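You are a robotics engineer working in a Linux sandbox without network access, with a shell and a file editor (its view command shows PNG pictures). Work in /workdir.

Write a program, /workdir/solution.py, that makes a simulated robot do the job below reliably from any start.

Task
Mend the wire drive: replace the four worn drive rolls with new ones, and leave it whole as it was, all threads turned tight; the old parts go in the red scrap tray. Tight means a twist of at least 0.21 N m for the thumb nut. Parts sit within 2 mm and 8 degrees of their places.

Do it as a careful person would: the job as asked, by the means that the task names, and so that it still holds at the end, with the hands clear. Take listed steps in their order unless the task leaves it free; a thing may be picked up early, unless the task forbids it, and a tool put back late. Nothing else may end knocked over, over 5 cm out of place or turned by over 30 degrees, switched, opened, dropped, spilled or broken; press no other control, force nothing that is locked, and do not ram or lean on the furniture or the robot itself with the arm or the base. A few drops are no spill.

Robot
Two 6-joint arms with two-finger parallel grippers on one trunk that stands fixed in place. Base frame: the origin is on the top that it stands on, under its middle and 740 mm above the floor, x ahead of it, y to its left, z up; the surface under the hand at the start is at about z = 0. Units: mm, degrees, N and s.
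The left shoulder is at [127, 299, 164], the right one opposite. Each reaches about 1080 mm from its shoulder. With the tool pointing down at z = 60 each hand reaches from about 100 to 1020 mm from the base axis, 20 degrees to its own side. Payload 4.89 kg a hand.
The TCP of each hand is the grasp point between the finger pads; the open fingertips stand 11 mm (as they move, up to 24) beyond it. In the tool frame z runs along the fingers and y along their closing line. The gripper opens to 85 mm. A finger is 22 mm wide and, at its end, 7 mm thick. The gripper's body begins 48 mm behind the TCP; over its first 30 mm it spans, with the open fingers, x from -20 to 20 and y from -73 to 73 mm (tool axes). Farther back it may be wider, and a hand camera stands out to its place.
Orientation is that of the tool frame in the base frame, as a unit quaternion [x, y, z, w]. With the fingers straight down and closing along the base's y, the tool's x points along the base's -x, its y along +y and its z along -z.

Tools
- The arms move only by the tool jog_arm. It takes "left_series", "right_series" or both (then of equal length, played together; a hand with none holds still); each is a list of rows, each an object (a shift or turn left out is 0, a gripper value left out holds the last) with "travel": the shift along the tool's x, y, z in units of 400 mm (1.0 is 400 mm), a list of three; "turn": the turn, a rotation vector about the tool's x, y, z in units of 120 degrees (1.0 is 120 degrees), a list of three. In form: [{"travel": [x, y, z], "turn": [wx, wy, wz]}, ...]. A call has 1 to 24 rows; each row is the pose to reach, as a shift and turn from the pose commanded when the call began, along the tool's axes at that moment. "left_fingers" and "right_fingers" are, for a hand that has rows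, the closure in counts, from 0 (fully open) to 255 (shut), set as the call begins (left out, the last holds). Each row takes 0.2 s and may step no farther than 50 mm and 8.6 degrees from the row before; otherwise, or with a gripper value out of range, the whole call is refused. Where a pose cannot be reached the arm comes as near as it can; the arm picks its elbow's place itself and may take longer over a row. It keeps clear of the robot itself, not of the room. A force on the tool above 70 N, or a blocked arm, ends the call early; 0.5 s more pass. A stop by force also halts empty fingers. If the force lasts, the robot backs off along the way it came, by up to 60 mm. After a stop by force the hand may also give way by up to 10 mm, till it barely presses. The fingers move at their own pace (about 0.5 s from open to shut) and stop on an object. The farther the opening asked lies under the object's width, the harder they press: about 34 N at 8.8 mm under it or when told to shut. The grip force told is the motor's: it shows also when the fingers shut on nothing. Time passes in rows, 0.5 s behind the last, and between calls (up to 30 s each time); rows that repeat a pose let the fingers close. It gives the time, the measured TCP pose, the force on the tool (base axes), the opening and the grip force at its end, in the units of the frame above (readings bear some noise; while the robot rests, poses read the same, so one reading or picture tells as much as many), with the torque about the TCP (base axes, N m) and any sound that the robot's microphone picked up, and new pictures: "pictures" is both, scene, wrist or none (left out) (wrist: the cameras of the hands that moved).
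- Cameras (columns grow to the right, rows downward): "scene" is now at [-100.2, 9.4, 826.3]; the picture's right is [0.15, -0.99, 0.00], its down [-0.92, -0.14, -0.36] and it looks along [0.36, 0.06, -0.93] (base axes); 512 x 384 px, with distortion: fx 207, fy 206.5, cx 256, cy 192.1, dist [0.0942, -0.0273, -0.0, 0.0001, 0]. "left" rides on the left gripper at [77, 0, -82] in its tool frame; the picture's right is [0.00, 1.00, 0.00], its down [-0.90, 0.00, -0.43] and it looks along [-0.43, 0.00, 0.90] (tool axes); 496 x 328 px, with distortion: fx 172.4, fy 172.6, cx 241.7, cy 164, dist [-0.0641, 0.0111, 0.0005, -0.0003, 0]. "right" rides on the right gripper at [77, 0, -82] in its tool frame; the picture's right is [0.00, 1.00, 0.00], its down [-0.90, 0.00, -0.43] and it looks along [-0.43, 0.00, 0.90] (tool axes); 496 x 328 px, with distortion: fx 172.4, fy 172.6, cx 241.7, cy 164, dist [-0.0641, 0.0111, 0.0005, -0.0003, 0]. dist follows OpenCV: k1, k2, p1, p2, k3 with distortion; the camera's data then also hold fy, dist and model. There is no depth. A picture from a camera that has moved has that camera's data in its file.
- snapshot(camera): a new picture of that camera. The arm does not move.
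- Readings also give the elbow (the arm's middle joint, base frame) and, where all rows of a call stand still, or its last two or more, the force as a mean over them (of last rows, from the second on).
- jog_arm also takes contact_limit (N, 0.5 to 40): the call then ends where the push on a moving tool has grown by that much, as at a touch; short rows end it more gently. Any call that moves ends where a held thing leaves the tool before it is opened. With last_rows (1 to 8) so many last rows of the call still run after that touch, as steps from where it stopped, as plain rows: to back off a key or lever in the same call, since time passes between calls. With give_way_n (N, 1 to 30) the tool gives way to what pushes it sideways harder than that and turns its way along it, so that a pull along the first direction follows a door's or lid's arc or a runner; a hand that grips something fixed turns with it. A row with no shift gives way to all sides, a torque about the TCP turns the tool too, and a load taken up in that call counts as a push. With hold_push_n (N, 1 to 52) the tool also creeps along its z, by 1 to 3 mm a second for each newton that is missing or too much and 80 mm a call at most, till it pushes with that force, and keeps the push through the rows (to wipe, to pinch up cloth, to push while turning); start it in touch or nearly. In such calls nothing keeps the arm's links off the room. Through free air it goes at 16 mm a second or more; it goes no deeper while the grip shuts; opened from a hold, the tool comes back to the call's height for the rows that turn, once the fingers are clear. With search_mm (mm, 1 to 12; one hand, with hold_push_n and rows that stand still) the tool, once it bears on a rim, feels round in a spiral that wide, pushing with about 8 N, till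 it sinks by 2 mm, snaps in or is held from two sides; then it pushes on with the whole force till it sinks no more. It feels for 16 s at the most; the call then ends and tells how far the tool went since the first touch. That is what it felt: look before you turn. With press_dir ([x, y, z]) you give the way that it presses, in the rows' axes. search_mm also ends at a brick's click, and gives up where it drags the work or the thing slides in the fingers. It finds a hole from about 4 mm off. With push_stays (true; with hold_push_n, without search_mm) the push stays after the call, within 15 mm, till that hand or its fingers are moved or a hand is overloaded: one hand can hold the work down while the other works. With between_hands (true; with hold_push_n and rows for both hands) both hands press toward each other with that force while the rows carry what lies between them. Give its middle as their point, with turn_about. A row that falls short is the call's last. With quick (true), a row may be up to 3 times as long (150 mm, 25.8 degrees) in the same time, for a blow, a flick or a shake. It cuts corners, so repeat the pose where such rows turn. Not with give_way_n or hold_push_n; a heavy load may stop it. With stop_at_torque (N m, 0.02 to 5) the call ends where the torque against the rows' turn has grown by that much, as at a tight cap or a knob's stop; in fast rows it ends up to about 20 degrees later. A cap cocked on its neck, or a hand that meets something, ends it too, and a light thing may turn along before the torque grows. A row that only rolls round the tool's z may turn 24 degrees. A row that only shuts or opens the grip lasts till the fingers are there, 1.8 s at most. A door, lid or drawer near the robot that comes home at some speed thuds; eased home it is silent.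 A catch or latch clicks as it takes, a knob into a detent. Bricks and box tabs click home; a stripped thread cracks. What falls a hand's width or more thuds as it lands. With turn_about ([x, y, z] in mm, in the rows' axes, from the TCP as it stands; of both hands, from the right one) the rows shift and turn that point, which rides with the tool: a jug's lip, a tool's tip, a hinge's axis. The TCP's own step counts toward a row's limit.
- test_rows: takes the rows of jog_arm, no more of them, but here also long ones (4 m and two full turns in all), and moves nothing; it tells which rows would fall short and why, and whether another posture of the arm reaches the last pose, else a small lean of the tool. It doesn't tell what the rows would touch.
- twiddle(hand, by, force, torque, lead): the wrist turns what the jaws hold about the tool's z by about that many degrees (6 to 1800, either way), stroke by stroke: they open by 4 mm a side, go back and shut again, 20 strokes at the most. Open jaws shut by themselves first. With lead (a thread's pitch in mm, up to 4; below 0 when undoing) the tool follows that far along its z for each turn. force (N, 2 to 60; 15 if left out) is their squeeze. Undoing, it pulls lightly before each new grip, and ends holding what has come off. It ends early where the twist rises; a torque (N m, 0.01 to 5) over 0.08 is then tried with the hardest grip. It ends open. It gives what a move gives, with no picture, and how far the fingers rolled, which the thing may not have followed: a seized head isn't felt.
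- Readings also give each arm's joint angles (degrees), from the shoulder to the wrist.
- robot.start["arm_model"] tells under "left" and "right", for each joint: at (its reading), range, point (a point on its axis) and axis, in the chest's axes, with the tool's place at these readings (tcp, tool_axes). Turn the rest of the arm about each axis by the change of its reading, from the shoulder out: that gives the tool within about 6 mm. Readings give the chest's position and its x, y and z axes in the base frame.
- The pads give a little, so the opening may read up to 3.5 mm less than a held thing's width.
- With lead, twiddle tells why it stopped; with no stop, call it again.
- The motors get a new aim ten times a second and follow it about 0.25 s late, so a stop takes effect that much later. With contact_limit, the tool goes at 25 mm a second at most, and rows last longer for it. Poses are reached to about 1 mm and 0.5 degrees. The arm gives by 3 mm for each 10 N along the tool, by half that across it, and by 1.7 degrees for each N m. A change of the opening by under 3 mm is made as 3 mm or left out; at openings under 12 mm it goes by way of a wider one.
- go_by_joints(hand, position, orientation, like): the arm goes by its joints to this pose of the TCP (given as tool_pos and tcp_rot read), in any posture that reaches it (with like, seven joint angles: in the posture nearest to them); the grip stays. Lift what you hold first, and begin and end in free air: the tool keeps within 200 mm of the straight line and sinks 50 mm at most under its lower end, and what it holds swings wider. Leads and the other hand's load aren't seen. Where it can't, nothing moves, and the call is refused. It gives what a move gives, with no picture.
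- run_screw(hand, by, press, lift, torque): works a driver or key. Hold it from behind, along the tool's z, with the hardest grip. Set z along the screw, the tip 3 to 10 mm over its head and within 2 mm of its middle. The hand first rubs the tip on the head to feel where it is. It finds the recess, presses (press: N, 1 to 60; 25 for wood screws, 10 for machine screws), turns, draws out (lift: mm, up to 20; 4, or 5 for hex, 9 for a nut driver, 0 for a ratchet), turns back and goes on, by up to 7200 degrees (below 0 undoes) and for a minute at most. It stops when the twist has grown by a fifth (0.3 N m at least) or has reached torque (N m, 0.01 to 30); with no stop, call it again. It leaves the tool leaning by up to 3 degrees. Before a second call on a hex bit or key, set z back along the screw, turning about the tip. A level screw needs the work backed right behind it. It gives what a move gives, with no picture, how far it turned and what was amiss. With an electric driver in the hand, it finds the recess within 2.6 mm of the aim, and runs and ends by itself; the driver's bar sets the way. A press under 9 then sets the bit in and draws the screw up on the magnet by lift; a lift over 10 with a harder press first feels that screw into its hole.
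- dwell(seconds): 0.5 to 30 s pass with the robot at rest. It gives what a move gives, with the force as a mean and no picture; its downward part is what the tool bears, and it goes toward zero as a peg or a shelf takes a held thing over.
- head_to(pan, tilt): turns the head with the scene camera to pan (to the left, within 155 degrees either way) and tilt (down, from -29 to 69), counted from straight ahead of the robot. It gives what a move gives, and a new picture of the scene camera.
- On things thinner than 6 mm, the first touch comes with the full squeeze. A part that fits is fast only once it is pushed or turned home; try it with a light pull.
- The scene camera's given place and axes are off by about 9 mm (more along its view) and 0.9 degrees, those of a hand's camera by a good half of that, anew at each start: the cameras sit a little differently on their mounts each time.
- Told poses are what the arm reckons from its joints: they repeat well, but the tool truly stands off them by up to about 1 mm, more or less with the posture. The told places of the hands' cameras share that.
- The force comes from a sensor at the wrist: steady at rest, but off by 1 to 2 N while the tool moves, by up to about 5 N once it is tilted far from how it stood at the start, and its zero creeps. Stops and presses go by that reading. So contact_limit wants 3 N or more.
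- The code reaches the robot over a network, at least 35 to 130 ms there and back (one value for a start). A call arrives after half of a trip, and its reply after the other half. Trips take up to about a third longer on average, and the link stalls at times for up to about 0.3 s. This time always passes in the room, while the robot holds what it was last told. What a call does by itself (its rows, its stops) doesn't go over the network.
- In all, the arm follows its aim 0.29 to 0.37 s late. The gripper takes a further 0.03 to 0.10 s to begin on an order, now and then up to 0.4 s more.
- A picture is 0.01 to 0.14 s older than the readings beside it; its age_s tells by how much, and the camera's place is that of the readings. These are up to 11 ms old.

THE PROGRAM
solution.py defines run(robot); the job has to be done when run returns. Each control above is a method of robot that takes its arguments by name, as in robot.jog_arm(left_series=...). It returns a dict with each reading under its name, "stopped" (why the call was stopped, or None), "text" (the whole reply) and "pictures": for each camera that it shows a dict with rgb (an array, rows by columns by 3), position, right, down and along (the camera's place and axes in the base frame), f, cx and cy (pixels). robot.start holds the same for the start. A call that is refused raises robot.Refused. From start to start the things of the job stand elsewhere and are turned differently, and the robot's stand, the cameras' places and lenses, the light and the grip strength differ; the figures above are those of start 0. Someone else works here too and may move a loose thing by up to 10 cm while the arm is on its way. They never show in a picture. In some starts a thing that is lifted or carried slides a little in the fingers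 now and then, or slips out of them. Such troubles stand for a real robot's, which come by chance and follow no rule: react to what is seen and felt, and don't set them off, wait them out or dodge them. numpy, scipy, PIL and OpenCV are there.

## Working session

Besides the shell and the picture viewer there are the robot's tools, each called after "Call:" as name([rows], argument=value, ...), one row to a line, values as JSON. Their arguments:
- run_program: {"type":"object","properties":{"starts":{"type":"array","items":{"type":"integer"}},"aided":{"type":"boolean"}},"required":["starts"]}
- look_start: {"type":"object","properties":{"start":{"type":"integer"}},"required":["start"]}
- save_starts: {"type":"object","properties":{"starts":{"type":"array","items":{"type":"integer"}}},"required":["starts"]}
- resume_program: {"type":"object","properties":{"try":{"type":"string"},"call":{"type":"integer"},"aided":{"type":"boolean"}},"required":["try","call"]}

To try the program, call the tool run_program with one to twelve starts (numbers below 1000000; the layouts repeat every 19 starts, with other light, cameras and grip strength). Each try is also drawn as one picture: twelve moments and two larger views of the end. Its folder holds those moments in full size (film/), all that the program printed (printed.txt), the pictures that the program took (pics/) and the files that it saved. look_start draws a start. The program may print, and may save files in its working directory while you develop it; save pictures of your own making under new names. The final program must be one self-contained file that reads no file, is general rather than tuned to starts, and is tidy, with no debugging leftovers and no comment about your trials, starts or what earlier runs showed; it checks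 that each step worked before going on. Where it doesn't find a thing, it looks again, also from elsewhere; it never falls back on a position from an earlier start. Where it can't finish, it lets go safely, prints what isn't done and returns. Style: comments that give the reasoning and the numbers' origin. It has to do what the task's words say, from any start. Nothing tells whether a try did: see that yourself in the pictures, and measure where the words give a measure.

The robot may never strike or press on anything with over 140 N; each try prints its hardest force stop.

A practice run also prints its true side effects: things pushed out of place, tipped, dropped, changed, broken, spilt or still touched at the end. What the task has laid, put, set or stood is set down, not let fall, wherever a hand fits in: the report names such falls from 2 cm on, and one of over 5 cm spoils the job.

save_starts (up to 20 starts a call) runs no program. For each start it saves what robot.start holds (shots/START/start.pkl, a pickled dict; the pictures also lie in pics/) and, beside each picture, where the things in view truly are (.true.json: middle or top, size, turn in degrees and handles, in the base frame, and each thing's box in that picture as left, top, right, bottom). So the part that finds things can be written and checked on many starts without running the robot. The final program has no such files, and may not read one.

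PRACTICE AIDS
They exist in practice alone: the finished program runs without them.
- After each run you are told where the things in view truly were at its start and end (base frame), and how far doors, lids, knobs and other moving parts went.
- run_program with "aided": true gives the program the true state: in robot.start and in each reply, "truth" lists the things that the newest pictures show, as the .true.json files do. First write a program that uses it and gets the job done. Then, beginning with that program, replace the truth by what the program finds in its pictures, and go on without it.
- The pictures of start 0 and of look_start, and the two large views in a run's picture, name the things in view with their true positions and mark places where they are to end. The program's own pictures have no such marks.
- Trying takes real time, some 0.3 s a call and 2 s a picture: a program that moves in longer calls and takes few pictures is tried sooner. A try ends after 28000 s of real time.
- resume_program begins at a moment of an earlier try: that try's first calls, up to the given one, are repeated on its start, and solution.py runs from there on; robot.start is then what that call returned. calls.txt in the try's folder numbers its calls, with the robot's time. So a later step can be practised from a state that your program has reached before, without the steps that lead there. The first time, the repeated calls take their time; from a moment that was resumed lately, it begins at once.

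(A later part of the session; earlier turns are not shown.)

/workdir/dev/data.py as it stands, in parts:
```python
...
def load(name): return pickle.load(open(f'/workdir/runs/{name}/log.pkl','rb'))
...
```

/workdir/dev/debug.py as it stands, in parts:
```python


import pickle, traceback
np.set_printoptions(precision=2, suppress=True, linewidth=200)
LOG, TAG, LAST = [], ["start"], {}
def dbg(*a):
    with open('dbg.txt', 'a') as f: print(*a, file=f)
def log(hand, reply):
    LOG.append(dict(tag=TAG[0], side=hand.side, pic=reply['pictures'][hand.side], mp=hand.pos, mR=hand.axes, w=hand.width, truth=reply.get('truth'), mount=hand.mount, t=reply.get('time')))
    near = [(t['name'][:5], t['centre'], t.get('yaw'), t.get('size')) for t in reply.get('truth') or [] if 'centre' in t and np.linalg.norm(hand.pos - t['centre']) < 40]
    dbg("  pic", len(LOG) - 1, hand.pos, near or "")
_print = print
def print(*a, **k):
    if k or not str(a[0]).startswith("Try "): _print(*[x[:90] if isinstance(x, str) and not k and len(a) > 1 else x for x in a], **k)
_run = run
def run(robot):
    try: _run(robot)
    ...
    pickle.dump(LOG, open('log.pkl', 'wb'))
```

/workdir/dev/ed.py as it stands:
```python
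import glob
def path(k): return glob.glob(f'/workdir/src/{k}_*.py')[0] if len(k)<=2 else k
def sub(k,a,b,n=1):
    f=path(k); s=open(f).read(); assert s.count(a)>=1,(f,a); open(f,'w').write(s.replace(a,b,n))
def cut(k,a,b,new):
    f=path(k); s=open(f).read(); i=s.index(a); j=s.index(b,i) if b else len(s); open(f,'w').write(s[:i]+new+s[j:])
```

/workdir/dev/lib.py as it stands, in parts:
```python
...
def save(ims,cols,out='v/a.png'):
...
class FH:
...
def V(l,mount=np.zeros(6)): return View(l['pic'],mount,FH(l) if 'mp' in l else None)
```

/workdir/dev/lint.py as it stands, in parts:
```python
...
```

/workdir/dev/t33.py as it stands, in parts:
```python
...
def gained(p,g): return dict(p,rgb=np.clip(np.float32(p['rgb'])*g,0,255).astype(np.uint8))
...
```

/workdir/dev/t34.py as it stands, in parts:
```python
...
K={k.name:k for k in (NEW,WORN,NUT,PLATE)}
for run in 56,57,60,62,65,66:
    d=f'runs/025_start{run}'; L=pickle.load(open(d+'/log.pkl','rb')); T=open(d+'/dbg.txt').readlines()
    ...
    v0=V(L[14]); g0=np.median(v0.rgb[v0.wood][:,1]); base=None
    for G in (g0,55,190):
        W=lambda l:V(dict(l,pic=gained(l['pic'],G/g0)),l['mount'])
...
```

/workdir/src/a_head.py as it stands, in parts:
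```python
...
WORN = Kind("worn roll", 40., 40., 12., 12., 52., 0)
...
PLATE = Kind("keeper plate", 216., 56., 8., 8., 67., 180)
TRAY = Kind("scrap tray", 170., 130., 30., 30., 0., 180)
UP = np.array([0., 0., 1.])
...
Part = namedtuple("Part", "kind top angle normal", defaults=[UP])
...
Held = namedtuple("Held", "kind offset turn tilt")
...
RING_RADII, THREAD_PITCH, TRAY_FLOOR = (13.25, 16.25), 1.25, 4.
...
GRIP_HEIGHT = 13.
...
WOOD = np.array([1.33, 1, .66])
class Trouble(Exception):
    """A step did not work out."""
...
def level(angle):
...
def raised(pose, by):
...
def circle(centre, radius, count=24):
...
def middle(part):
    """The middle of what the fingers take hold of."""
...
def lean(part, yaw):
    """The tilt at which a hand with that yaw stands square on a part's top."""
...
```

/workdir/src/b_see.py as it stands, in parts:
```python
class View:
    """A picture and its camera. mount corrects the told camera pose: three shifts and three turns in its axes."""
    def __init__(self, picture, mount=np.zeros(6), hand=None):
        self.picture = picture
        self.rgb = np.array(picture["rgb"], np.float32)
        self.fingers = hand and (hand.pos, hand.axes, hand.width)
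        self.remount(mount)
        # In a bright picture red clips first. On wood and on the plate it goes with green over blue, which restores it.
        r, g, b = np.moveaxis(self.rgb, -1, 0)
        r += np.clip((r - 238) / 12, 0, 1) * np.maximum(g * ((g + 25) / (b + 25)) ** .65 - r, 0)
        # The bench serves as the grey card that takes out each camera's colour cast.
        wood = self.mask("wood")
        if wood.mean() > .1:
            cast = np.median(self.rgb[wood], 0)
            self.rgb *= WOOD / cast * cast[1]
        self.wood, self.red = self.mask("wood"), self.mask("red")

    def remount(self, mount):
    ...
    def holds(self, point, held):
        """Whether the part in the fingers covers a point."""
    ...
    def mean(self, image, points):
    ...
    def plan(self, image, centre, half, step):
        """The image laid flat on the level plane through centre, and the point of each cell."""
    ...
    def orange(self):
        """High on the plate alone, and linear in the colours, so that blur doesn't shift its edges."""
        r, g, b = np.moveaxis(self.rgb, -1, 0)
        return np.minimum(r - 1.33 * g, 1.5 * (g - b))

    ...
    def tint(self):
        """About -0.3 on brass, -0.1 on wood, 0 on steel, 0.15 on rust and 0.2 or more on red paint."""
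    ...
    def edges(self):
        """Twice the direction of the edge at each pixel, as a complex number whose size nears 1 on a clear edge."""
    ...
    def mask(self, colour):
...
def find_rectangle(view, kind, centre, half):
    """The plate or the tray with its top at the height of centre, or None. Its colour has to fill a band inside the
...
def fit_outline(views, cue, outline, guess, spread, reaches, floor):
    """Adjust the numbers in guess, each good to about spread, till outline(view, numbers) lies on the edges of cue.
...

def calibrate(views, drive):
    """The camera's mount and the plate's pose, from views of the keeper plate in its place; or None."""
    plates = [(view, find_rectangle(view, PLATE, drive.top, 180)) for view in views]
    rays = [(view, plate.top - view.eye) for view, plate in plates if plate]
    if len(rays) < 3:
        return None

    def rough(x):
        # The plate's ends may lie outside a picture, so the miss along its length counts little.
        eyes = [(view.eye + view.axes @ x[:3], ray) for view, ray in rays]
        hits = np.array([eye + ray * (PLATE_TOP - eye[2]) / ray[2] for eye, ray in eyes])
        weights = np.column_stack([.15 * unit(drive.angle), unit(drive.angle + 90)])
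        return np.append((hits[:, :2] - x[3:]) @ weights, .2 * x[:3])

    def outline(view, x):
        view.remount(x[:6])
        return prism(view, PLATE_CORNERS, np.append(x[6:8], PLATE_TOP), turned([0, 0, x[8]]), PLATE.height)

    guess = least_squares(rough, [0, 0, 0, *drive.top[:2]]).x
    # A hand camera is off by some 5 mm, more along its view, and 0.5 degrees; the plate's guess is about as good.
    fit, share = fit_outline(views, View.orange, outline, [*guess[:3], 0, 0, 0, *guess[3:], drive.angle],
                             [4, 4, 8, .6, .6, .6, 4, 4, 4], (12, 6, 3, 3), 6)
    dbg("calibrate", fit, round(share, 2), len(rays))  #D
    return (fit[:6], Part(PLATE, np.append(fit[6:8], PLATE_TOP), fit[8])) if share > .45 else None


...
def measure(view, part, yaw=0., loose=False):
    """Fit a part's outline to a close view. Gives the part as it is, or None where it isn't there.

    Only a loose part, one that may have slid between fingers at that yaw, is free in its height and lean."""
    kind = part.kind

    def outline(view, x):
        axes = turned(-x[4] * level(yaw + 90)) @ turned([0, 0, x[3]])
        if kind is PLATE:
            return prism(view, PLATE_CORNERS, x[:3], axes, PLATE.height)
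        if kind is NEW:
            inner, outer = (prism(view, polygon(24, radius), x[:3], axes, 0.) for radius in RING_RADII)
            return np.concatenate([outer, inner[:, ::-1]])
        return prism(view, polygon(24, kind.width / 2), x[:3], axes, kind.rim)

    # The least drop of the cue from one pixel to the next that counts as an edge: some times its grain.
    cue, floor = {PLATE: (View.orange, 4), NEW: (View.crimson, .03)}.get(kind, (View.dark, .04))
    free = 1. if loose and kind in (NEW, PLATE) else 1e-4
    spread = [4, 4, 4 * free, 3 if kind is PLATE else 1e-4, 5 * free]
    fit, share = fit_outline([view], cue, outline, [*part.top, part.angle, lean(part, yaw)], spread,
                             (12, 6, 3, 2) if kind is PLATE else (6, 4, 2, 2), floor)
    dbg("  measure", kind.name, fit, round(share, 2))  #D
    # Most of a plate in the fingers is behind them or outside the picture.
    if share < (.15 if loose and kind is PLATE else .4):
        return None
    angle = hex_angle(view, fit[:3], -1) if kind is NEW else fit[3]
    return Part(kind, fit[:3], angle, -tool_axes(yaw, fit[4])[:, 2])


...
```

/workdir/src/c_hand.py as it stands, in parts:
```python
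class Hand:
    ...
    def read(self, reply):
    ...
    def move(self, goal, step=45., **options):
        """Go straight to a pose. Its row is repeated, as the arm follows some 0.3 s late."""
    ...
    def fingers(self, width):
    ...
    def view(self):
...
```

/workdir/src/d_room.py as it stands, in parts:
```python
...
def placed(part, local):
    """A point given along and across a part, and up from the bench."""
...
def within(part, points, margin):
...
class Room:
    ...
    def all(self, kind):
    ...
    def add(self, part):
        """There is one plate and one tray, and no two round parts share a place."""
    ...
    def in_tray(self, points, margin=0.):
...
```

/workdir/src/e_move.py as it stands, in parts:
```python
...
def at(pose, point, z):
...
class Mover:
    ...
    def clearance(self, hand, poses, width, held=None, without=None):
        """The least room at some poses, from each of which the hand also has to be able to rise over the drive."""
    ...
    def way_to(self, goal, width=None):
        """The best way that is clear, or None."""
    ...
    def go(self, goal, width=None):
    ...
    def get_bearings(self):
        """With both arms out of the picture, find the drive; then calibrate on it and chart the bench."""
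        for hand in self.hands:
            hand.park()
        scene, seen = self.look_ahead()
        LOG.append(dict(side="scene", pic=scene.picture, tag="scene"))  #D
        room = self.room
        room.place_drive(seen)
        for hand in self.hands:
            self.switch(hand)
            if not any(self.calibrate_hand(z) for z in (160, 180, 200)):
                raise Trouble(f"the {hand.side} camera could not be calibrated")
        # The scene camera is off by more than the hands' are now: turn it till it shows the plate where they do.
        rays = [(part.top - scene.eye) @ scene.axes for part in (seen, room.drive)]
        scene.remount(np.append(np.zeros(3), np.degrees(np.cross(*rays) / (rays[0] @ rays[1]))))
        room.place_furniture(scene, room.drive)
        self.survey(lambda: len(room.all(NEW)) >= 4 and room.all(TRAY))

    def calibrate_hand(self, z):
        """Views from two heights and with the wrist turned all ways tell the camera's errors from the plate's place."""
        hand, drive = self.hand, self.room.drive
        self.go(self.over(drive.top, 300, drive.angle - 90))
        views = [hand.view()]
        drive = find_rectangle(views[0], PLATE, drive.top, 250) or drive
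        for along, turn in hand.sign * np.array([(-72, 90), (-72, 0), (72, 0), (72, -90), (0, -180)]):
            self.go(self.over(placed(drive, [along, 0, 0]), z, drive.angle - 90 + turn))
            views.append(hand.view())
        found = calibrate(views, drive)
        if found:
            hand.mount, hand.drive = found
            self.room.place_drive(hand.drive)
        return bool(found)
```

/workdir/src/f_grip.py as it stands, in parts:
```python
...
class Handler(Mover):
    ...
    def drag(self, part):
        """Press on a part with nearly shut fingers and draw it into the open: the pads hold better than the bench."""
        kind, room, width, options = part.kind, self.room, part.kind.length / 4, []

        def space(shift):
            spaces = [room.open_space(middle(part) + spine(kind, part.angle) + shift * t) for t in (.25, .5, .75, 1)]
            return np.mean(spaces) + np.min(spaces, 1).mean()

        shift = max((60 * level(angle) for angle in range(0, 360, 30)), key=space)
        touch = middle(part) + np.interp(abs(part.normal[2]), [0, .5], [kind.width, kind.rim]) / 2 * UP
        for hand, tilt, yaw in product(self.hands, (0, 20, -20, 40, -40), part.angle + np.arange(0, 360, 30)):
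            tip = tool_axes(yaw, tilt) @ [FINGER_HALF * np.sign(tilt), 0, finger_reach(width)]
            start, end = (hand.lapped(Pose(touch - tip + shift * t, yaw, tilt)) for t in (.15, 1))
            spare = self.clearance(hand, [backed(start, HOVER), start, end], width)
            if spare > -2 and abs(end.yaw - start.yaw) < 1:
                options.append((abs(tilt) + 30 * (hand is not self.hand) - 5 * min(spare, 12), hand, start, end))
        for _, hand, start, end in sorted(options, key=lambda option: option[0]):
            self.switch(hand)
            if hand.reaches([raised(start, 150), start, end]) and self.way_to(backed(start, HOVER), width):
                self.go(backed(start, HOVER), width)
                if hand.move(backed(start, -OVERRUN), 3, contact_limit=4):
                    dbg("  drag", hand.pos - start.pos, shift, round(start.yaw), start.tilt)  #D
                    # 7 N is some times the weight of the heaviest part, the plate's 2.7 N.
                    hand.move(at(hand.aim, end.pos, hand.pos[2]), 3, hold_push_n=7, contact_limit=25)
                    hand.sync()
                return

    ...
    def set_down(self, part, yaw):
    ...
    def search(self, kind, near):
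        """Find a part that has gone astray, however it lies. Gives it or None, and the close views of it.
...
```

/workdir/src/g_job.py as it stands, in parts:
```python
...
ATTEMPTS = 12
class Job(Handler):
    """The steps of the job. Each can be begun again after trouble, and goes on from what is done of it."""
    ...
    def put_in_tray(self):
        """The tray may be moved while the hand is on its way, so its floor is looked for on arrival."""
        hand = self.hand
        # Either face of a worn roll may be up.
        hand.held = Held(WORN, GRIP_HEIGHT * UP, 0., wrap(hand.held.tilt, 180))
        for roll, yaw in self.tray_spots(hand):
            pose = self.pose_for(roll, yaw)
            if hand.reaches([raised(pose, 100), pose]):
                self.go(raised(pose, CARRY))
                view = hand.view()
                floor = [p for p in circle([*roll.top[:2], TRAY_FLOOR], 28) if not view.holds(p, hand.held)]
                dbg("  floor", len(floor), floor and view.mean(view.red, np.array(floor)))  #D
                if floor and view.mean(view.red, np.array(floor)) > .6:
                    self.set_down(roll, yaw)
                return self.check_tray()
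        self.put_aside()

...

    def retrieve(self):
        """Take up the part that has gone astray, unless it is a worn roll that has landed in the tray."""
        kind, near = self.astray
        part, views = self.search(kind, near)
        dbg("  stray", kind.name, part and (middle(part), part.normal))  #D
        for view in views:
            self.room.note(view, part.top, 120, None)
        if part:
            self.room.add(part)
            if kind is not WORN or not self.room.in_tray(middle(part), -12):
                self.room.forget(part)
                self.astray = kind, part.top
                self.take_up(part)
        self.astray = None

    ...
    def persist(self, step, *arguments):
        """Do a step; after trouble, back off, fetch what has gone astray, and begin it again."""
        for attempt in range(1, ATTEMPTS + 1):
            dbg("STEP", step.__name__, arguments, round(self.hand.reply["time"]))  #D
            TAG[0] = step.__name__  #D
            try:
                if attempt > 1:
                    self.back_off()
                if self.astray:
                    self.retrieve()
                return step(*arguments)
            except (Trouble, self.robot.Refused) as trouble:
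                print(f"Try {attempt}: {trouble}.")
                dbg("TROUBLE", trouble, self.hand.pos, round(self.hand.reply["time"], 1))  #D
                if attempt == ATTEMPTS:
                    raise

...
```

```bash
cd /workdir && python - <<'E'
exec(open('dev/ed.py').read())
cut('b','    fit, share = fit_outline([view], cue, outline, [*part.top, part.angle, lean(part, yaw)], spread,','    dbg("  measure"',
'''    # The fit finds the plate's ends only from within 4 mm, and glare has edges too. So it is begun all along the plate.
    shifts, reaches = (range(-16, 17, 4), (12, 6, 3, 2)) if kind is PLATE else ([0], (6, 4, 2, 2))
    guesses = [[*(part.top + shift * level(part.angle)), part.angle, lean(part, yaw)] for shift in shifts]
    fits = [fit_outline([view], cue, outline, guess, spread, reaches, floor) for guess in guesses]
    fit, share = max(fits, key=lambda found: found[1])
''')
E
grep -n -i "plate\|TROUBLE" runs/032_start51/dbg.txt | cut -c1-160 | head -30; grep -n "floor\|TROUBLE\|stray" runs/032_start74/dbg.txt | cut -c1-200; grep -h "  floor" runs/0{19,20,25}_*/dbg.txt | awk '{printf "%.2f\n",$3}' | sort -n | head -30 | tr '\n' ' '
```

```text
75:  grasp keeper plate [0.03 0.56 0.9 ] 56.1
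84:  measure keeper plate [ 529.76 -124.4     8.    135.03    0.  ] 0.72
276:STEP fit (Kind(name='keeper plate', length=216.0, width=56.0, height=8.0, rim=8.0, opening=67.0, period=180), (0, 0, 95.0)) 861
281:  measure keeper plate [ 529.55 -124.66    8.    135.      0.  ] 0.59
284:  grasp keeper plate [ 0.05 -0.14  0.6 ] 56.1
286:  measure keeper plate [ 529.45 -125.18    8.84  135.35    0.15] 0.53
290:  measure keeper plate [250.53 119.48 126.16  90.08   0.05] 0.52
292:  seat keeper plate (0.0, 0.0, 0) [ 0.6  -0.04  0.35] 0.06
294:  measure keeper plate [250.75 119.76  95.98  90.08   0.29] 0.69
99:  floor 14 1.0
110:  floor 20 1.0
121:TROUBLE the right arm stopped in row 3 (right hand): the held thing left the tool [189.7 -38.8  74. ] 608.8
140:  stray worn roll (array([188.75,  -3.93,   6.  ]), array([0., 0., 1.]))
146:  floor 20 0.573212718963623
152:  floor 19 0.5734350806788394
158:  floor 19 0.5371024483128598
164:  floor 19 0.5837835010729338
170:  floor 19 0.5838586907637747
176:  floor 19 0.581365284166838
180:TROUBLE the worn roll could not be put in the tray [ 274.2 -244.3  149.7] 731.6
184:TROUBLE the right arm stopped in row 7 (right hand): the held thing left the tool [ 235.6 -233.4  136.3] 738.6
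203:  stray worn roll (array([ 211.69, -274.87,   10.12]), array([0., 0., 1.]))
209:  floor 19 0.5965964668675473
215:  floor 19 0.6059012162057977
0.64 0.72 0.75 0.97 1.00 1.00 1.00 1.00 1.00 1.00 1.00 1.00 1.00 1.00 1.00 1.00 1.00 1.00 1.00 1.00 1.00 1.00 1.00 1.00 1.00 1.00 1.00 1.00 1.00 1.00 
```

```bash
cd /workdir && cat > dev/t36.py <<'E'
exec(open('/workdir/dev/lib.py').read())
import os
R=[]
for f in sorted(glob.glob('runs/0[123]*_start*/dbg.txt')):
    d=os.path.dirname(f); T=open(f).readlines()
    if not any(l.startswith('  floor') for l in T) or not os.path.exists(d+'/log.pkl'): continue
    L=pickle.load(open(d+'/log.pkl','rb'))
    for line in T:
        if line.startswith('  pic'): i=int(line.split()[1])
        if line.startswith('  floor'):
            l=L[i]; v=V(l,l['mount']); held=Held(WORN,GRIP_HEIGHT*UP,0,0); top=l['mp']+l['mR']@held.offset
            fl=np.array([p for p in circle([*top[:2],TRAY_FLOOR],28) if not v.holds(p,held)])
            R.append((round(float(v.mean(v.red,fl)),2),round(float(v.mean(v.wood,fl)),2),round(float(v.mean(v.tint()>0,fl)),2),d[5:],i))
print(len(R)); print(sorted(R)[:22]); print(sorted(R,key=lambda r:-r[1])[:10])
E
OMP_NUM_THREADS=1 python dev/t36.py
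```

```text
Traceback (most recent call last):
  File "/workdir/dev/t36.py", line 13, in <module>
    R.append((round(float(v.mean(v.red,fl)),2),round(float(v.mean(v.wood,fl)),2),round(float(v.mean(v.tint()>0,fl)),2),d[5:],i))
                          ~~~~~~^^^^^^^^^^
  File "/workdir/src/b_see.py", line 62, in mean
    values = self.sample(image, points)
  File "/workdir/src/b_see.py", line 50, in sample
    uv = self.pixels(points)
  File "/workdir/src/b_see.py", line 30, in pixels
    x, y, depth = np.moveaxis((points - self.eye) @ self.axes, -1, 0)
                               ~~~~~~~^~~~~~~~~~
ValueError: operands could not be broadcast together with shapes (0,) (3,) 
```

```bash
cd /workdir && sed -i 's/^            R.append/            if not len(fl): print("empty",d,i,line.strip()); continue\n            R.append/' dev/t36.py && OMP_NUM_THREADS=1 python dev/t36.py
```

```text
empty runs/022_start0 103 floor 0 []
288
[(0.56, 0.0, 1.0, '032_start74', 40), (0.57, 0.0, 1.0, '032_start74', 38), (0.57, 0.0, 1.0, '032_start74', 42), (0.58, 0.0, 1.0, '032_start74', 46), (0.59, 0.0, 1.0, '032_start74', 44), (0.59, 0.0, 1.0, '032_start74', 48), (0.6, 0.0, 1.0, '032_start74', 60), (0.61, 0.0, 1.0, '032_start74', 58), (0.64, 0.0, 1.0, '018_start17', 38), (0.65, 0.0, 1.0, '025_start55', 94), (0.72, 0.0, 1.0, '025_start55', 96), (0.75, 0.02, 1.0, '022_start4', 36), (0.76, 0.05, 1.0, '020_start36', 28), (0.77, 0.0, 1.0, '017_start11', 29), (0.86, 0.0, 1.0, '017_start10', 37), (0.89, 0.0, 1.0, '022_start10', 45), (0.93, 0.0, 1.0, '017_start14', 37), (0.93, 0.0, 1.0, '022_start14', 38), (0.94, 0.0, 1.0, '022_start18', 56), (0.96, 0.0, 1.0, '022_start37', 40), (0.97, 0.0, 1.0, '022_start16', 497), (0.98, 0.0, 1.0, '025_start62', 32)]
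[(0.76, 0.05, 1.0, '020_start36', 28), (0.75, 0.02, 1.0, '022_start4', 36), (1.0, 0.0, 1.0, '016_start12', 33), (1.0, 0.0, 1.0, '016_start17', 55), (1.0, 0.0, 1.0, '016_start18', 31), (1.0, 0.0, 1.0, '016_start18', 33), (1.0, 0.0, 1.0, '016_start9', 39), (1.0, 0.0, 1.0, '016_start9', 41), (1.0, 0.0, 1.0, '016_start9', 51), (1.0, 0.0, 1.0, '016_start9', 61)]
```

```bash
cd /workdir && cat > dev/t36.py <<'E'
exec(open('/workdir/dev/lib.py').read())
import os,re
R=[]
for f in sorted(glob.glob('runs/0[123]*_start*/dbg.txt')):
    d=os.path.dirname(f); T=open(f).readlines()
    if not any(l.startswith('  floor') for l in T) or not os.path.exists(d+'/log.pkl'): continue
    L=pickle.load(open(d+'/log.pkl','rb'))
    for line in T:
        if line.startswith('  pic'): i=int(line.split()[1])
        if line.startswith('  parts'):
            m=re.search(r"\('s', (-?\d+), (-?\d+), (-?\d+)",line)
            if m: x,y,a=map(float,m.groups())
        if line.startswith('  floor'):
            l=L[i]; v=V(l,l['mount']); held=Held(WORN,GRIP_HEIGHT*UP,0,0)
            def sc(sh):
                tray=Part(TRAY,np.array([x,y,30.])+sh,a)
                w,pts=v.plan(v.wood,tray.top,110,5)
                return round(float(v.mean(v.wood,pts.reshape(-1,3)[within(tray,pts.reshape(-1,3),-8)])),3)
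            R.append((sc(0),[sc(r*level(k)) for r in (25,50) for k in (0,90,180,270)],d[5:],i))
print(len(R)); print(*[(r[0],r[2],r[3]) for r in sorted(R)[-12:]])
A=np.array([r[1] for r in R]); print(np.percentile(A[:,:4],[1,10,25,50]),np.percentile(A[:,4:],[1,10,25,50]))
E
OMP_NUM_THREADS=1 python dev/t36.py
```

```text
289
(0.104, '020_start41', 28) (0.109, '022_start16', 493) (0.115, '018_start3', 62) (0.117, '020_start31', 32) (0.117, '020_start43', 40) (0.136, '018_start1', 42) (0.136, '018_start7', 119) (0.138, '016_start9', 61) (0.14, '018_start4', 46) (0.147, '020_start41', 32) (0.186, '018_start1', 54) (0.203, '018_start7', 34)
[0.03 0.07 0.09 0.12] [0.   0.07 0.18 0.25]
```

```bash
cd /workdir && cat > dev/t36.py <<'E'
exec(open('/workdir/dev/lib.py').read())
import os
R=[]
for f in sorted(glob.glob('runs/0[123]*_start*/dbg.txt')):
    d=os.path.dirname(f); T=open(f).readlines()
    if not any(l.startswith('  floor') for l in T) or not os.path.exists(d+'/log.pkl'): continue
    L=pickle.load(open(d+'/log.pkl','rb'))
    for line in T:
        if line.startswith('  pic'): i=int(line.split()[1])
        if line.startswith('  floor'):
            l=L[i]; v=V(l,l['mount']); held=Held(WORN,GRIP_HEIGHT*UP,0,0); top=l['mp']+l['mR']@held.offset
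            c=circle([*top[:2],TRAY_FLOOR],28); fl=c[[not v.holds(p,held) for p in c]]
            R.append((round(float(v.mean(v.wood,c)),2),round(float(v.mean(v.wood,fl)),2),round(float(v.mean(v.wood&(v.tint()<0),c)),2),d[5:],i))
print(len(R)); print(sorted(R)[-10:]); print(sorted(R,key=lambda r:r[2])[-4:])
E
OMP_NUM_THREADS=1 python dev/t36.py
```

```text
289
[(0.15, 0.0, 0.0, '018_start5', 71), (0.16, 0.0, 0.0, '020_start45', 28), (0.16, 0.0, 0.0, '025_start60', 26), (0.17, 0.0, 0.0, '018_start4', 42), (0.17, 0.0, 0.0, '018_start7', 145), (0.17, 0.0, 0.0, '022_start37', 34), (0.18, 0.0, 0.0, '020_start35', 80), (0.2, 0.0, 0.0, '018_start7', 34), (0.21, 0.0, 0.0, '022_start1', 50), (0.23, 0.0, 0.0, '018_start3', 62)]
[(0.13, 0.0, 0.02, '019_start27', 30), (0.09, 0.0, 0.03, '020_start41', 32), (0.14, 0.0, 0.03, '022_start16', 493), (0.08, 0.0, 0.06, '019_start27', 26)]
```

```bash
cd /workdir && python - <<'E'
exec(open('dev/ed.py').read())
cut('g','                floor = [p for p in circle(','                    self.set_down(roll, yaw)',
'''                # Rust may pass for wood by its hue, but not by its tint.
                wood = view.mean(view.wood & (view.tint() < 0), circle([*roll.top[:2], TRAY_FLOOR], 28))
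                dbg("  floor", wood)  #D
                if wood < .15:
''')
sub('g','so its floor is looked for on arrival."""','so no bench may show round the spot on arrival."""')
sub('g','''    def retrieve(self):
        """Take up the part that has gone astray, unless it is a worn roll that has landed in the tray."""
''','''    def retrieve(self, attempt):
        """Take up the part that has gone astray. A worn roll that has landed in the tray is laid down properly too,
        but may stay as it lies once half of the tries are used up."""
''')
sub('g','            if kind is not WORN or not self.room.in_tray(middle(part), -12):','            if attempt <= ATTEMPTS / 2 or kind is not WORN or not self.room.in_tray(middle(part), -12):')
sub('g','self.retrieve()','self.retrieve(attempt)')
sub('f','''key=space)
''','''key=space)
        if room.in_tray(middle(part)):
            shift = (room.all(TRAY)[0].top - middle(part)) * [.5, .5, 0]
''')
E
cat dev/drops.py; cat build.sh
```

```text
# practice only: opens the fingers now and then during a carry
RNG = np.random.default_rng()
_play, BUDGET = Hand.play, {("remove", PLATE): 1, ("remove", NUT): 0, ("scrap", WORN): 1, ("fit", NEW): 1, ("fit", PLATE): 1, ("screw_on", NUT): 1}
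def dropping_play(self, poses, width=None, **options):
    key = self.held and (TAG[0], self.held.kind)
    if self.held and width is None and not options and BUDGET.get(key) and min(poses[-1].pos[2], self.aim.pos[2]) > 110:
        if RNG.random() < (P_HIGH if apart(poses[-1].pos, self.aim.pos) > 20 else P_LOW):
            BUDGET[key] -= 1
            share = RNG.random()
            cut = Pose(*(a + (b - a) * share for a, b in zip(self.aim, poses[-1])))
            held, self.held = self.held, None
            _play(self, line(self.aim, cut))
            _play(self, line(cut, poses[-1], 25)[:1] * 2, held.kind.width + 8)
            _play(self, [raised(self.aim, 20)])
            _play(self, [self.aim], held.kind.width - 10)
            self.held = held
            dbg("DROP", held.kind.name, cut.pos)
            raise Trouble("practice drop")
    return _play(self, poses, width, **options)
Hand.play = dropping_play
P_HIGH, P_LOW = .6, .1

#!/bin/bash
# build.sh dev|final
cd /workdir
if [ "$1" = final ]; then cat src/*.py | grep -v '#D$' > solution.py; else cat src/*.py dev/debug.py $2 > solution.py; fi
python -c "import ast;ast.parse(open('solution.py').read())" && wc -l solution.py
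if [ "$1" = final ]; then python dev/lint.py all; else python dev/lint.py; fi
```

```bash
cd /workdir
cat > dev/traydrops.py <<'E'
# practice only: lets each worn roll fall into the tray once, and ends after the scrap steps
RNG = np.random.default_rng()
_set_down, _steps, DONE = Job.set_down, Job.steps, set()
def dropping_set_down(self, part, yaw):
    hand, n = self.hand, sum(k is WORN for k in self.room.fitted.values())
    if part.kind is WORN and self.room.in_tray(part.top) and n not in DONE:
        DONE.add(n)
        tray = self.room.all(TRAY)[0]
        for _ in range(20):
            xy = RNG.choice([-1, 1], 2) * np.minimum(RNG.uniform(0, 1.6, 2), 1) * [56, 36]
            pose = at(hand.aim, placed(tray, [*xy, 0]), 95)
            if self.clearance(hand, [pose], 50) > 5 and self.way_to(pose):
                self.go(pose)
                held, hand.held = hand.held, None
                hand.fingers(52); hand.move(raised(pose, 20)); hand.fingers(30)
                hand.held = held
                dbg("DROP", xy)
                raise Trouble("practice drop")
    return _set_down(self, part, yaw)
Job.set_down = dropping_set_down
Job.steps = lambda self: _steps(self)[:9] + _steps(self)[-3:]
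E
./build.sh dev dev/traydrops.py | grep -v "unused local"; cat /tmp/t34.txt; cat dev/t33.py | head -20
```

```text
1866 solution.py
56 G 117.0 [0, 3, 4, 2] 2
   55 cal [-0.   -0.01] parts [1, 3, 4, 2] 2 lost [] max [0.15 0.1 ]
   190 cal None parts [0, 4, 4, 2] 2 lost [] max [1.29 0.81]
57 G 111.0 [2, 4, 4, 4] 2
   55 cal [-0.    0.02] parts [2, 4, 4, 4] 2 lost [] max [0.22 0.14]
   190 cal None parts [2, 4, 1, 0] 2 lost ['k'] max [2.49 2.76]
60 G 113.0 [1, 4, 3, 4] 2
   55 cal [-0.   -0.02] parts [1, 4, 3, 4] 2 lost [] max [0.15 0.34]
   190 cal None parts [0, 3, 3, 3] 2 lost [] max [1.06 1.49]
62 G 109.0 [2, 3, 4, 2] 2
   55 cal [0.01 0.02] parts [2, 3, 4, 1] 2 lost [] max [0.81 0.2 ]
   190 cal None parts [1, 2, 1, 1] 2 lost [] max [1.33 3.22]
65 G 100.0 [2, 4, 4, 4] 2
   55 cal [-0.    0.02] parts [2, 4, 4, 4] 2 lost [] max [0.1  0.07]
   190 cal None parts [2, 4, 5, 2] 2 lost [] max [1.23 1.82]
66 G 135.0 [2, 4, 6, 4] 2
   55 cal [-0.   -0.01] parts [3, 4, 4, 4] 2 lost [] max [0.22 0.22]
   190 cal None parts [2, 5, 3, 2] 2 lost [] max [1.01 0.77]
exec(open('/workdir/dev/lib.py').read())
import json
def pic(f):
    p=json.load(open(f[:-4]+'.json')); p['rgb']=cv2.imread(f)[...,::-1]; return p
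def gained(p,g): return dict(p,rgb=np.clip(np.float32(p['rgb'])*g,0,255).astype(np.uint8))
if __name__=='__main__':
  v=View(pic('runs/026_start49/pics/007_scene.png')); u=v.pixels(np.array([300,-30,95.])).astype(int)
  print(v.picture['rgb'][u[1],u[0]-8:u[0]+8:4].tolist(),v.rgb[u[1],u[0]],v.wood.mean())
  pl=find_rectangle(v,PLATE,[350,0,95],500); print(pl and (pl.top,pl.angle,find_leaflet(v,pl)))
  F=[sorted(glob.glob(d+'/pics/*scene.png'))[1] for d in sorted(glob.glob('runs/026_*'))]
  for G in (55,70,160,190,215):
    out=[]
    for f in F:
        p=pic(f); v0=View(p); g=np.median(v0.rgb[v0.wood][:,1]); 
        if g>170: continue
        v=View(gained(p,G/g)); pl=find_rectangle(v,PLATE,[350,0,95],500)
        if not pl: out.append('noplate'); continue
        a,b=find_leaflet(v0,pl),find_leaflet(v,pl); out.append((b is not None and int(apart(a,b)),round(float(v.wood.mean()/v0.wood.mean()),2)))
    print(G,*out)
```

```bash
cd /workdir && cat > dev/t37.py <<'E'
__name__='x'; exec(open('/workdir/dev/t33.py').read())
import re
def nums(s): return [float(x) for x in re.findall(r'-?\d+\.?\d*',s)]
dbg=lambda *a: print('    ',a[0],a[2:],end='')
ims=[]
for run in 56,57,60,66:
    d=f'runs/025_start{run}'; L=pickle.load(open(d+'/log.pkl','rb')); T=open(d+'/dbg.txt').readlines()
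    c=nums([l for l in T if l.startswith('calibrate')][1]); drive=Part(PLATE,np.array([*c[6:8],95.]),c[8])
    v0=V(L[14]); g0=np.median(v0.rgb[v0.wood][:,1])
    print(run,g0,[float(np.median(V(l).rgb[V(l).wood][:,1])) for l in L[7:13]])
    for G in (g0,150,170,190):
        vs=[V(dict(l,pic=gained(l['pic'],G/g0))) for l in L[7:13]]
        print('  ',G,[int(bool(find_rectangle(v,PLATE,drive.top,180))) for v in vs],[round(float(v.wood.mean()),2) for v in vs],end='')
        calibrate(vs,drive._replace(top=drive.top+[2,-2,0])); print()
        if G==190 and run in (56,57): v=vs[2]; ims+=[v.picture['rgb'],v.mask('orange')*255.,v.orange()*2]
save(ims,3)
E
OMP_NUM_THREADS=1 python dev/t37.py
```

```text
56 117.0 [106.0, 126.0, 122.0, 104.0, 119.0, 111.0]
   117.0 [1, 1, 1, 1, 1, 1] [0.43, 0.37, 0.46, 0.35, 0.41, 0.4]     calibrate (np.float64(0.63), 6)
   150 [1, 1, 1, 1, 1, 1] [0.44, 0.45, 0.51, 0.35, 0.43, 0.46]     calibrate (np.float64(0.62), 6)
   170 [1, 1, 1, 1, 1, 1] [0.44, 0.45, 0.53, 0.37, 0.43, 0.46]     calibrate (np.float64(0.49), 6)
   190 [1, 1, 1, 1, 1, 1] [0.45, 0.47, 0.53, 0.39, 0.43, 0.45]     calibrate (np.float64(0.38), 6)
57 111.0 [114.0, 135.0, 119.0, 120.0, 123.0, 113.0]
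   111.0 [1, 1, 1, 1, 1, 1] [0.4, 0.36, 0.43, 0.34, 0.39, 0.41]     calibrate (np.float64(0.65), 6)
   150 [1, 1, 1, 1, 1, 1] [0.41, 0.41, 0.45, 0.34, 0.41, 0.45]     calibrate (np.float64(0.52), 6)
   170 [1, 1, 1, 1, 1, 1] [0.41, 0.42, 0.46, 0.35, 0.41, 0.45]     calibrate (np.float64(0.38), 6)
   190 [1, 1, 1, 1, 1, 1] [0.41, 0.42, 0.45, 0.35, 0.41, 0.45]     calibrate (np.float64(0.36), 6)
60 113.0 [117.0, 120.0, 111.0, 114.0, 118.0, 114.0]
   113.0 [1, 1, 1, 1, 1, 1] [0.4, 0.37, 0.44, 0.32, 0.4, 0.42]     calibrate (np.float64(0.66), 6)
   150 [1, 1, 1, 1, 1, 1] [0.41, 0.39, 0.44, 0.33, 0.42, 0.46]     calibrate (np.float64(0.59), 6)
   170 [1, 1, 1, 1, 1, 1] [0.41, 0.41, 0.45, 0.34, 0.42, 0.46]     calibrate (np.float64(0.47), 6)
   190 [1, 1, 1, 1, 1, 1] [0.41, 0.43, 0.46, 0.34, 0.43, 0.46]     calibrate (np.float64(0.44), 6)
66 135.0 [137.0, 144.0, 127.0, 138.0, 135.0, 126.0]
   135.0 [1, 1, 1, 1, 1, 1] [0.44, 0.37, 0.45, 0.37, 0.39, 0.44]     calibrate (np.float64(0.67), 6)
   150 [1, 1, 1, 1, 1, 1] [0.44, 0.39, 0.45, 0.38, 0.4, 0.45]     calibrate (np.float64(0.66), 6)
   170 [1, 1, 1, 1, 1, 1] [0.45, 0.42, 0.48, 0.4, 0.41, 0.47]     calibrate (np.float64(0.57), 6)
   190 [1, 1, 1, 1, 1, 1] [0.45, 0.42, 0.48, 0.41, 0.41, 0.47]     calibrate (np.float64(0.43), 6)
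```

View /workdir/v/a.png

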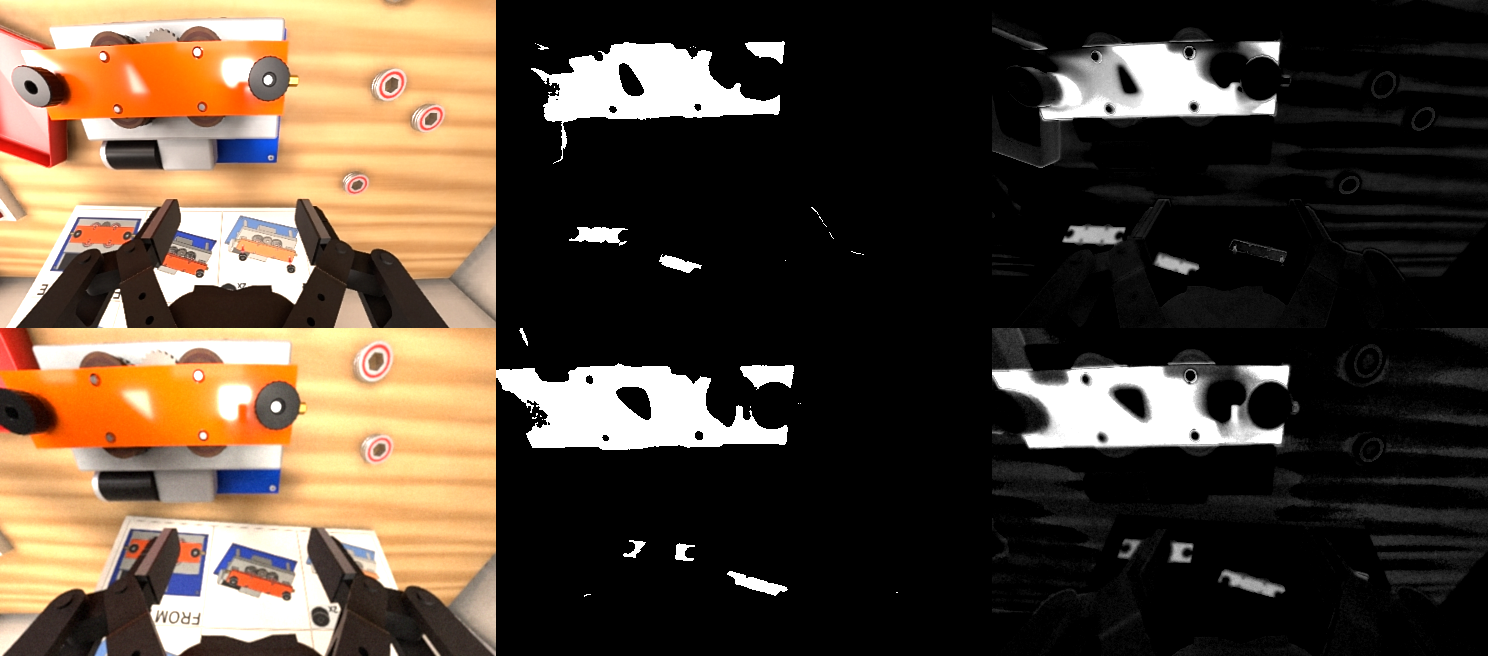

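```bash
cd /workdir && cat > dev/t37.py <<'E'
__name__='x'; exec(open('/workdir/dev/t33.py').read())
import re
def nums(s): return [float(x) for x in re.findall(r'-?\d+\.?\d*',s)]
out=[]
dbg=lambda *a: out.append(a)
o0=View.orange
def cap(v): return np.minimum(o0(v),130)
def raw(v):
    r,g,b=np.moveaxis(v.rgb,-1,0); r=np.minimum(r,255*np.median(r/np.maximum(v.picture['rgb'][...,0],1))); return np.minimum(r-1.33*g,1.5*(g-b))
for run in 56,57,60,66:
    d=f'runs/025_start{run}'; L=pickle.load(open(d+'/log.pkl','rb')); T=open(d+'/dbg.txt').readlines()
    c=nums([l for l in T if l.startswith('calibrate')][1]); drive=Part(PLATE,np.array([*c[6:8],95.]),c[8])
    v0=V(L[14]); g0=np.median(v0.rgb[v0.wood][:,1])
    for G in (g0,160,190):
        vs=[V(dict(l,pic=gained(l['pic'],G/g0))) for l in L[7:13]]
        print(run,G,end=' ')
        for f in o0,cap,raw:
            View.orange=f
            for v in vs: v.remount(np.zeros(6))
            calibrate(vs,drive._replace(top=drive.top+[2,-2,0])); e=out[-1][1]-c[:9]
            print('|',f.__name__,out[-1][2],e[:3],e[6:8],end=' ')
        print()
E
OMP_NUM_THREADS=1 python dev/t37.py; grep -h "^calibrate" runs/0{19,20,25}_*/dbg.txt | awk '{print $(NF-1)}' | sort -n | head -8 | tr '\n' ' '
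```

```text
56 117.0 | orange 0.63 [ 0. -0. -0.] [0. 0.] | cap 0.63 [ 0. -0. -0.] [0. 0.] | raw 0.63 [ 0. -0. -0.] [0. 0.] 
56 160 | orange 0.57 [-0.29 -0.06  0.37] [ 0.02 -0.11] | cap 0.6 [-0.31 -0.06  0.38] [ 0.01 -0.14] | raw 0.61 [-0.47 -0.08  0.41] [ 0.01 -0.09] 
56 190 | orange 0.38 [-0.57 -1.46 -0.51] [-0.11 -0.28] | cap 0.45 [-0.38 -1.1  -0.27] [-0.05 -0.11] | raw 0.5 [-0.3  -0.36  0.33] [ 0.1  -0.35] 
57 111.0 | orange 0.65 [-0.  0.  0.] [-0.  0.] | cap 0.65 [-0.  0.  0.] [-0.  0.] | raw 0.65 [-0.  0.  0.] [-0.  0.] 
57 160 | orange 0.43 [-0.8  -0.4   0.07] [ 0.14 -0.48] | cap 0.5 [-0.54 -0.55  0.22] [ 0.15 -0.35] | raw 0.53 [-0.24 -0.41  0.35] [ 0.04 -0.1 ] 
57 190 | orange 0.36 [-0.01  1.94  0.17] [ 0.68 -0.32] | cap 0.39 [-1.01  1.47  0.58] [ 0.4  -0.22] | raw 0.41 [ 0.02 -0.26  0.79] [ 0.15 -0.28] 
60 113.0 | orange 0.66 [0. 0. 0.] [-0.  0.] | cap 0.66 [0. 0. 0.] [-0.  0.] | raw 0.66 [0. 0. 0.] [-0.  0.] 
60 160 | orange 0.53 [-0.08  0.02  0.18] [-0.05  0.01] | cap 0.57 [-0.06  0.    0.18] [-0.03 -0.  ] | raw 0.59 [-0.02 -0.01  0.21] [-0.02  0.  ] 
60 190 | orange 0.44 [-0.78  0.51  0.46] [-0.06 -0.41] | cap 0.48 [-0.57  0.27  0.21] [-0.03 -0.28] | raw 0.52 [-0.34  0.21  0.36] [-0.01 -0.12] 
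66 135.0 | orange 0.67 [0. 0. 0.] [0. 0.] | cap 0.67 [0. 0. 0.] [0. 0.] | raw 0.67 [0. 0. 0.] [0. 0.] 
66 160 | orange 0.62 [-0.09  0.07  0.05] [0.   0.04] | cap 0.63 [-0.07  0.08  0.06] [0.   0.04] | raw 0.63 [-0.06  0.06  0.07] [0.   0.04] 
66 190 | orange 0.43 [-0.59  0.64 -0.3 ] [0.02 0.08] | cap 0.5 [-0.55  0.5  -0.18] [0.04 0.02] | raw 0.55 [-0.32  0.23  0.05] [ 0.06 -0.  ] 
0.59 0.62 0.63 0.63 0.64 0.64 0.64 0.64 
```

```bash
cd /workdir && python - <<'E'
exec(open('dev/ed.py').read())
sub('b','''        wood = self.mask("wood")
        if wood.mean() > .1:
            cast = np.median(self.rgb[wood], 0)
            self.rgb *= WOOD / cast * cast[1]
''','''        wood = self.mask("wood")
        cast = np.median(self.rgb[wood], 0) if wood.mean() > .1 else WOOD
        self.gains = np.float32(WOOD / cast * cast[1])
        self.rgb *= self.gains
''')
sub('b','''        """High on the plate alone, and linear in the colours, so that blur doesn't shift its edges."""
        r, g, b = np.moveaxis(self.rgb, -1, 0)
''','''        """High on the plate alone, and linear in the colours as taken, so that blur doesn't shift its edges."""
        r, g, b = np.moveaxis(np.float32(self.picture["rgb"]) * self.gains, -1, 0)
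''')
sub('b','''def calibrate(views, drive):
    """The camera's mount and the plate's pose, from views of the keeper plate in its place; or None."""''','''def calibrate(views, drive, least):
    """The camera's mount and the plate's pose, from views of the keeper plate in its place. None unless a share of
    its outline, least or more, has an edge on it."""''')
sub('b','if share > .45 else None','if share >= least else None')
sub('e','''            if not any(self.calibrate_hand(z) for z in (160, 180, 200)):
''','''            # Two thirds of the outline are in sight; glaring light leaves fewer clear edges on it.
            if not any(self.calibrate_hand(z, least) for z, least in ((160, .5), (180, .42), (200, .33))):
''')
sub('e','def calibrate_hand(self, z):','def calibrate_hand(self, z, least):')
sub('e','calibrate(views, drive)','calibrate(views, drive, least)')
E
sed -i 's/top+\[2,-2,0\]))/top+[2,-2,0]),.33)/' dev/t34.py; sed -i 's/for run in 56,57,60,62,65,66/for run in 56,57,62/; s/(g0,55,190)/(g0,190)/' dev/t34.py; ./build.sh dev dev/traydrops.py | grep -v "unused local"; OMP_NUM_THREADS=1 timeout 550 python dev/t34.py
```

```text
1868 solution.py
56 G 117.0 [0, 3, 4, 2] 2
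   190 cal [ 0.1  -0.35] parts [0, 4, 4, 2] 2 lost [] max [0.82 0.81]
57 G 111.0 [2, 4, 4, 4] 2
   190 cal [ 0.16 -0.28] parts [2, 4, 1, 0] 2 lost [] max [1.14 2.76]
62 G 109.0 [2, 3, 4, 2] 2
   190 cal [ 0.02 -0.16] parts [1, 2, 1, 1] 2 lost [] max [1.63 3.22]
```

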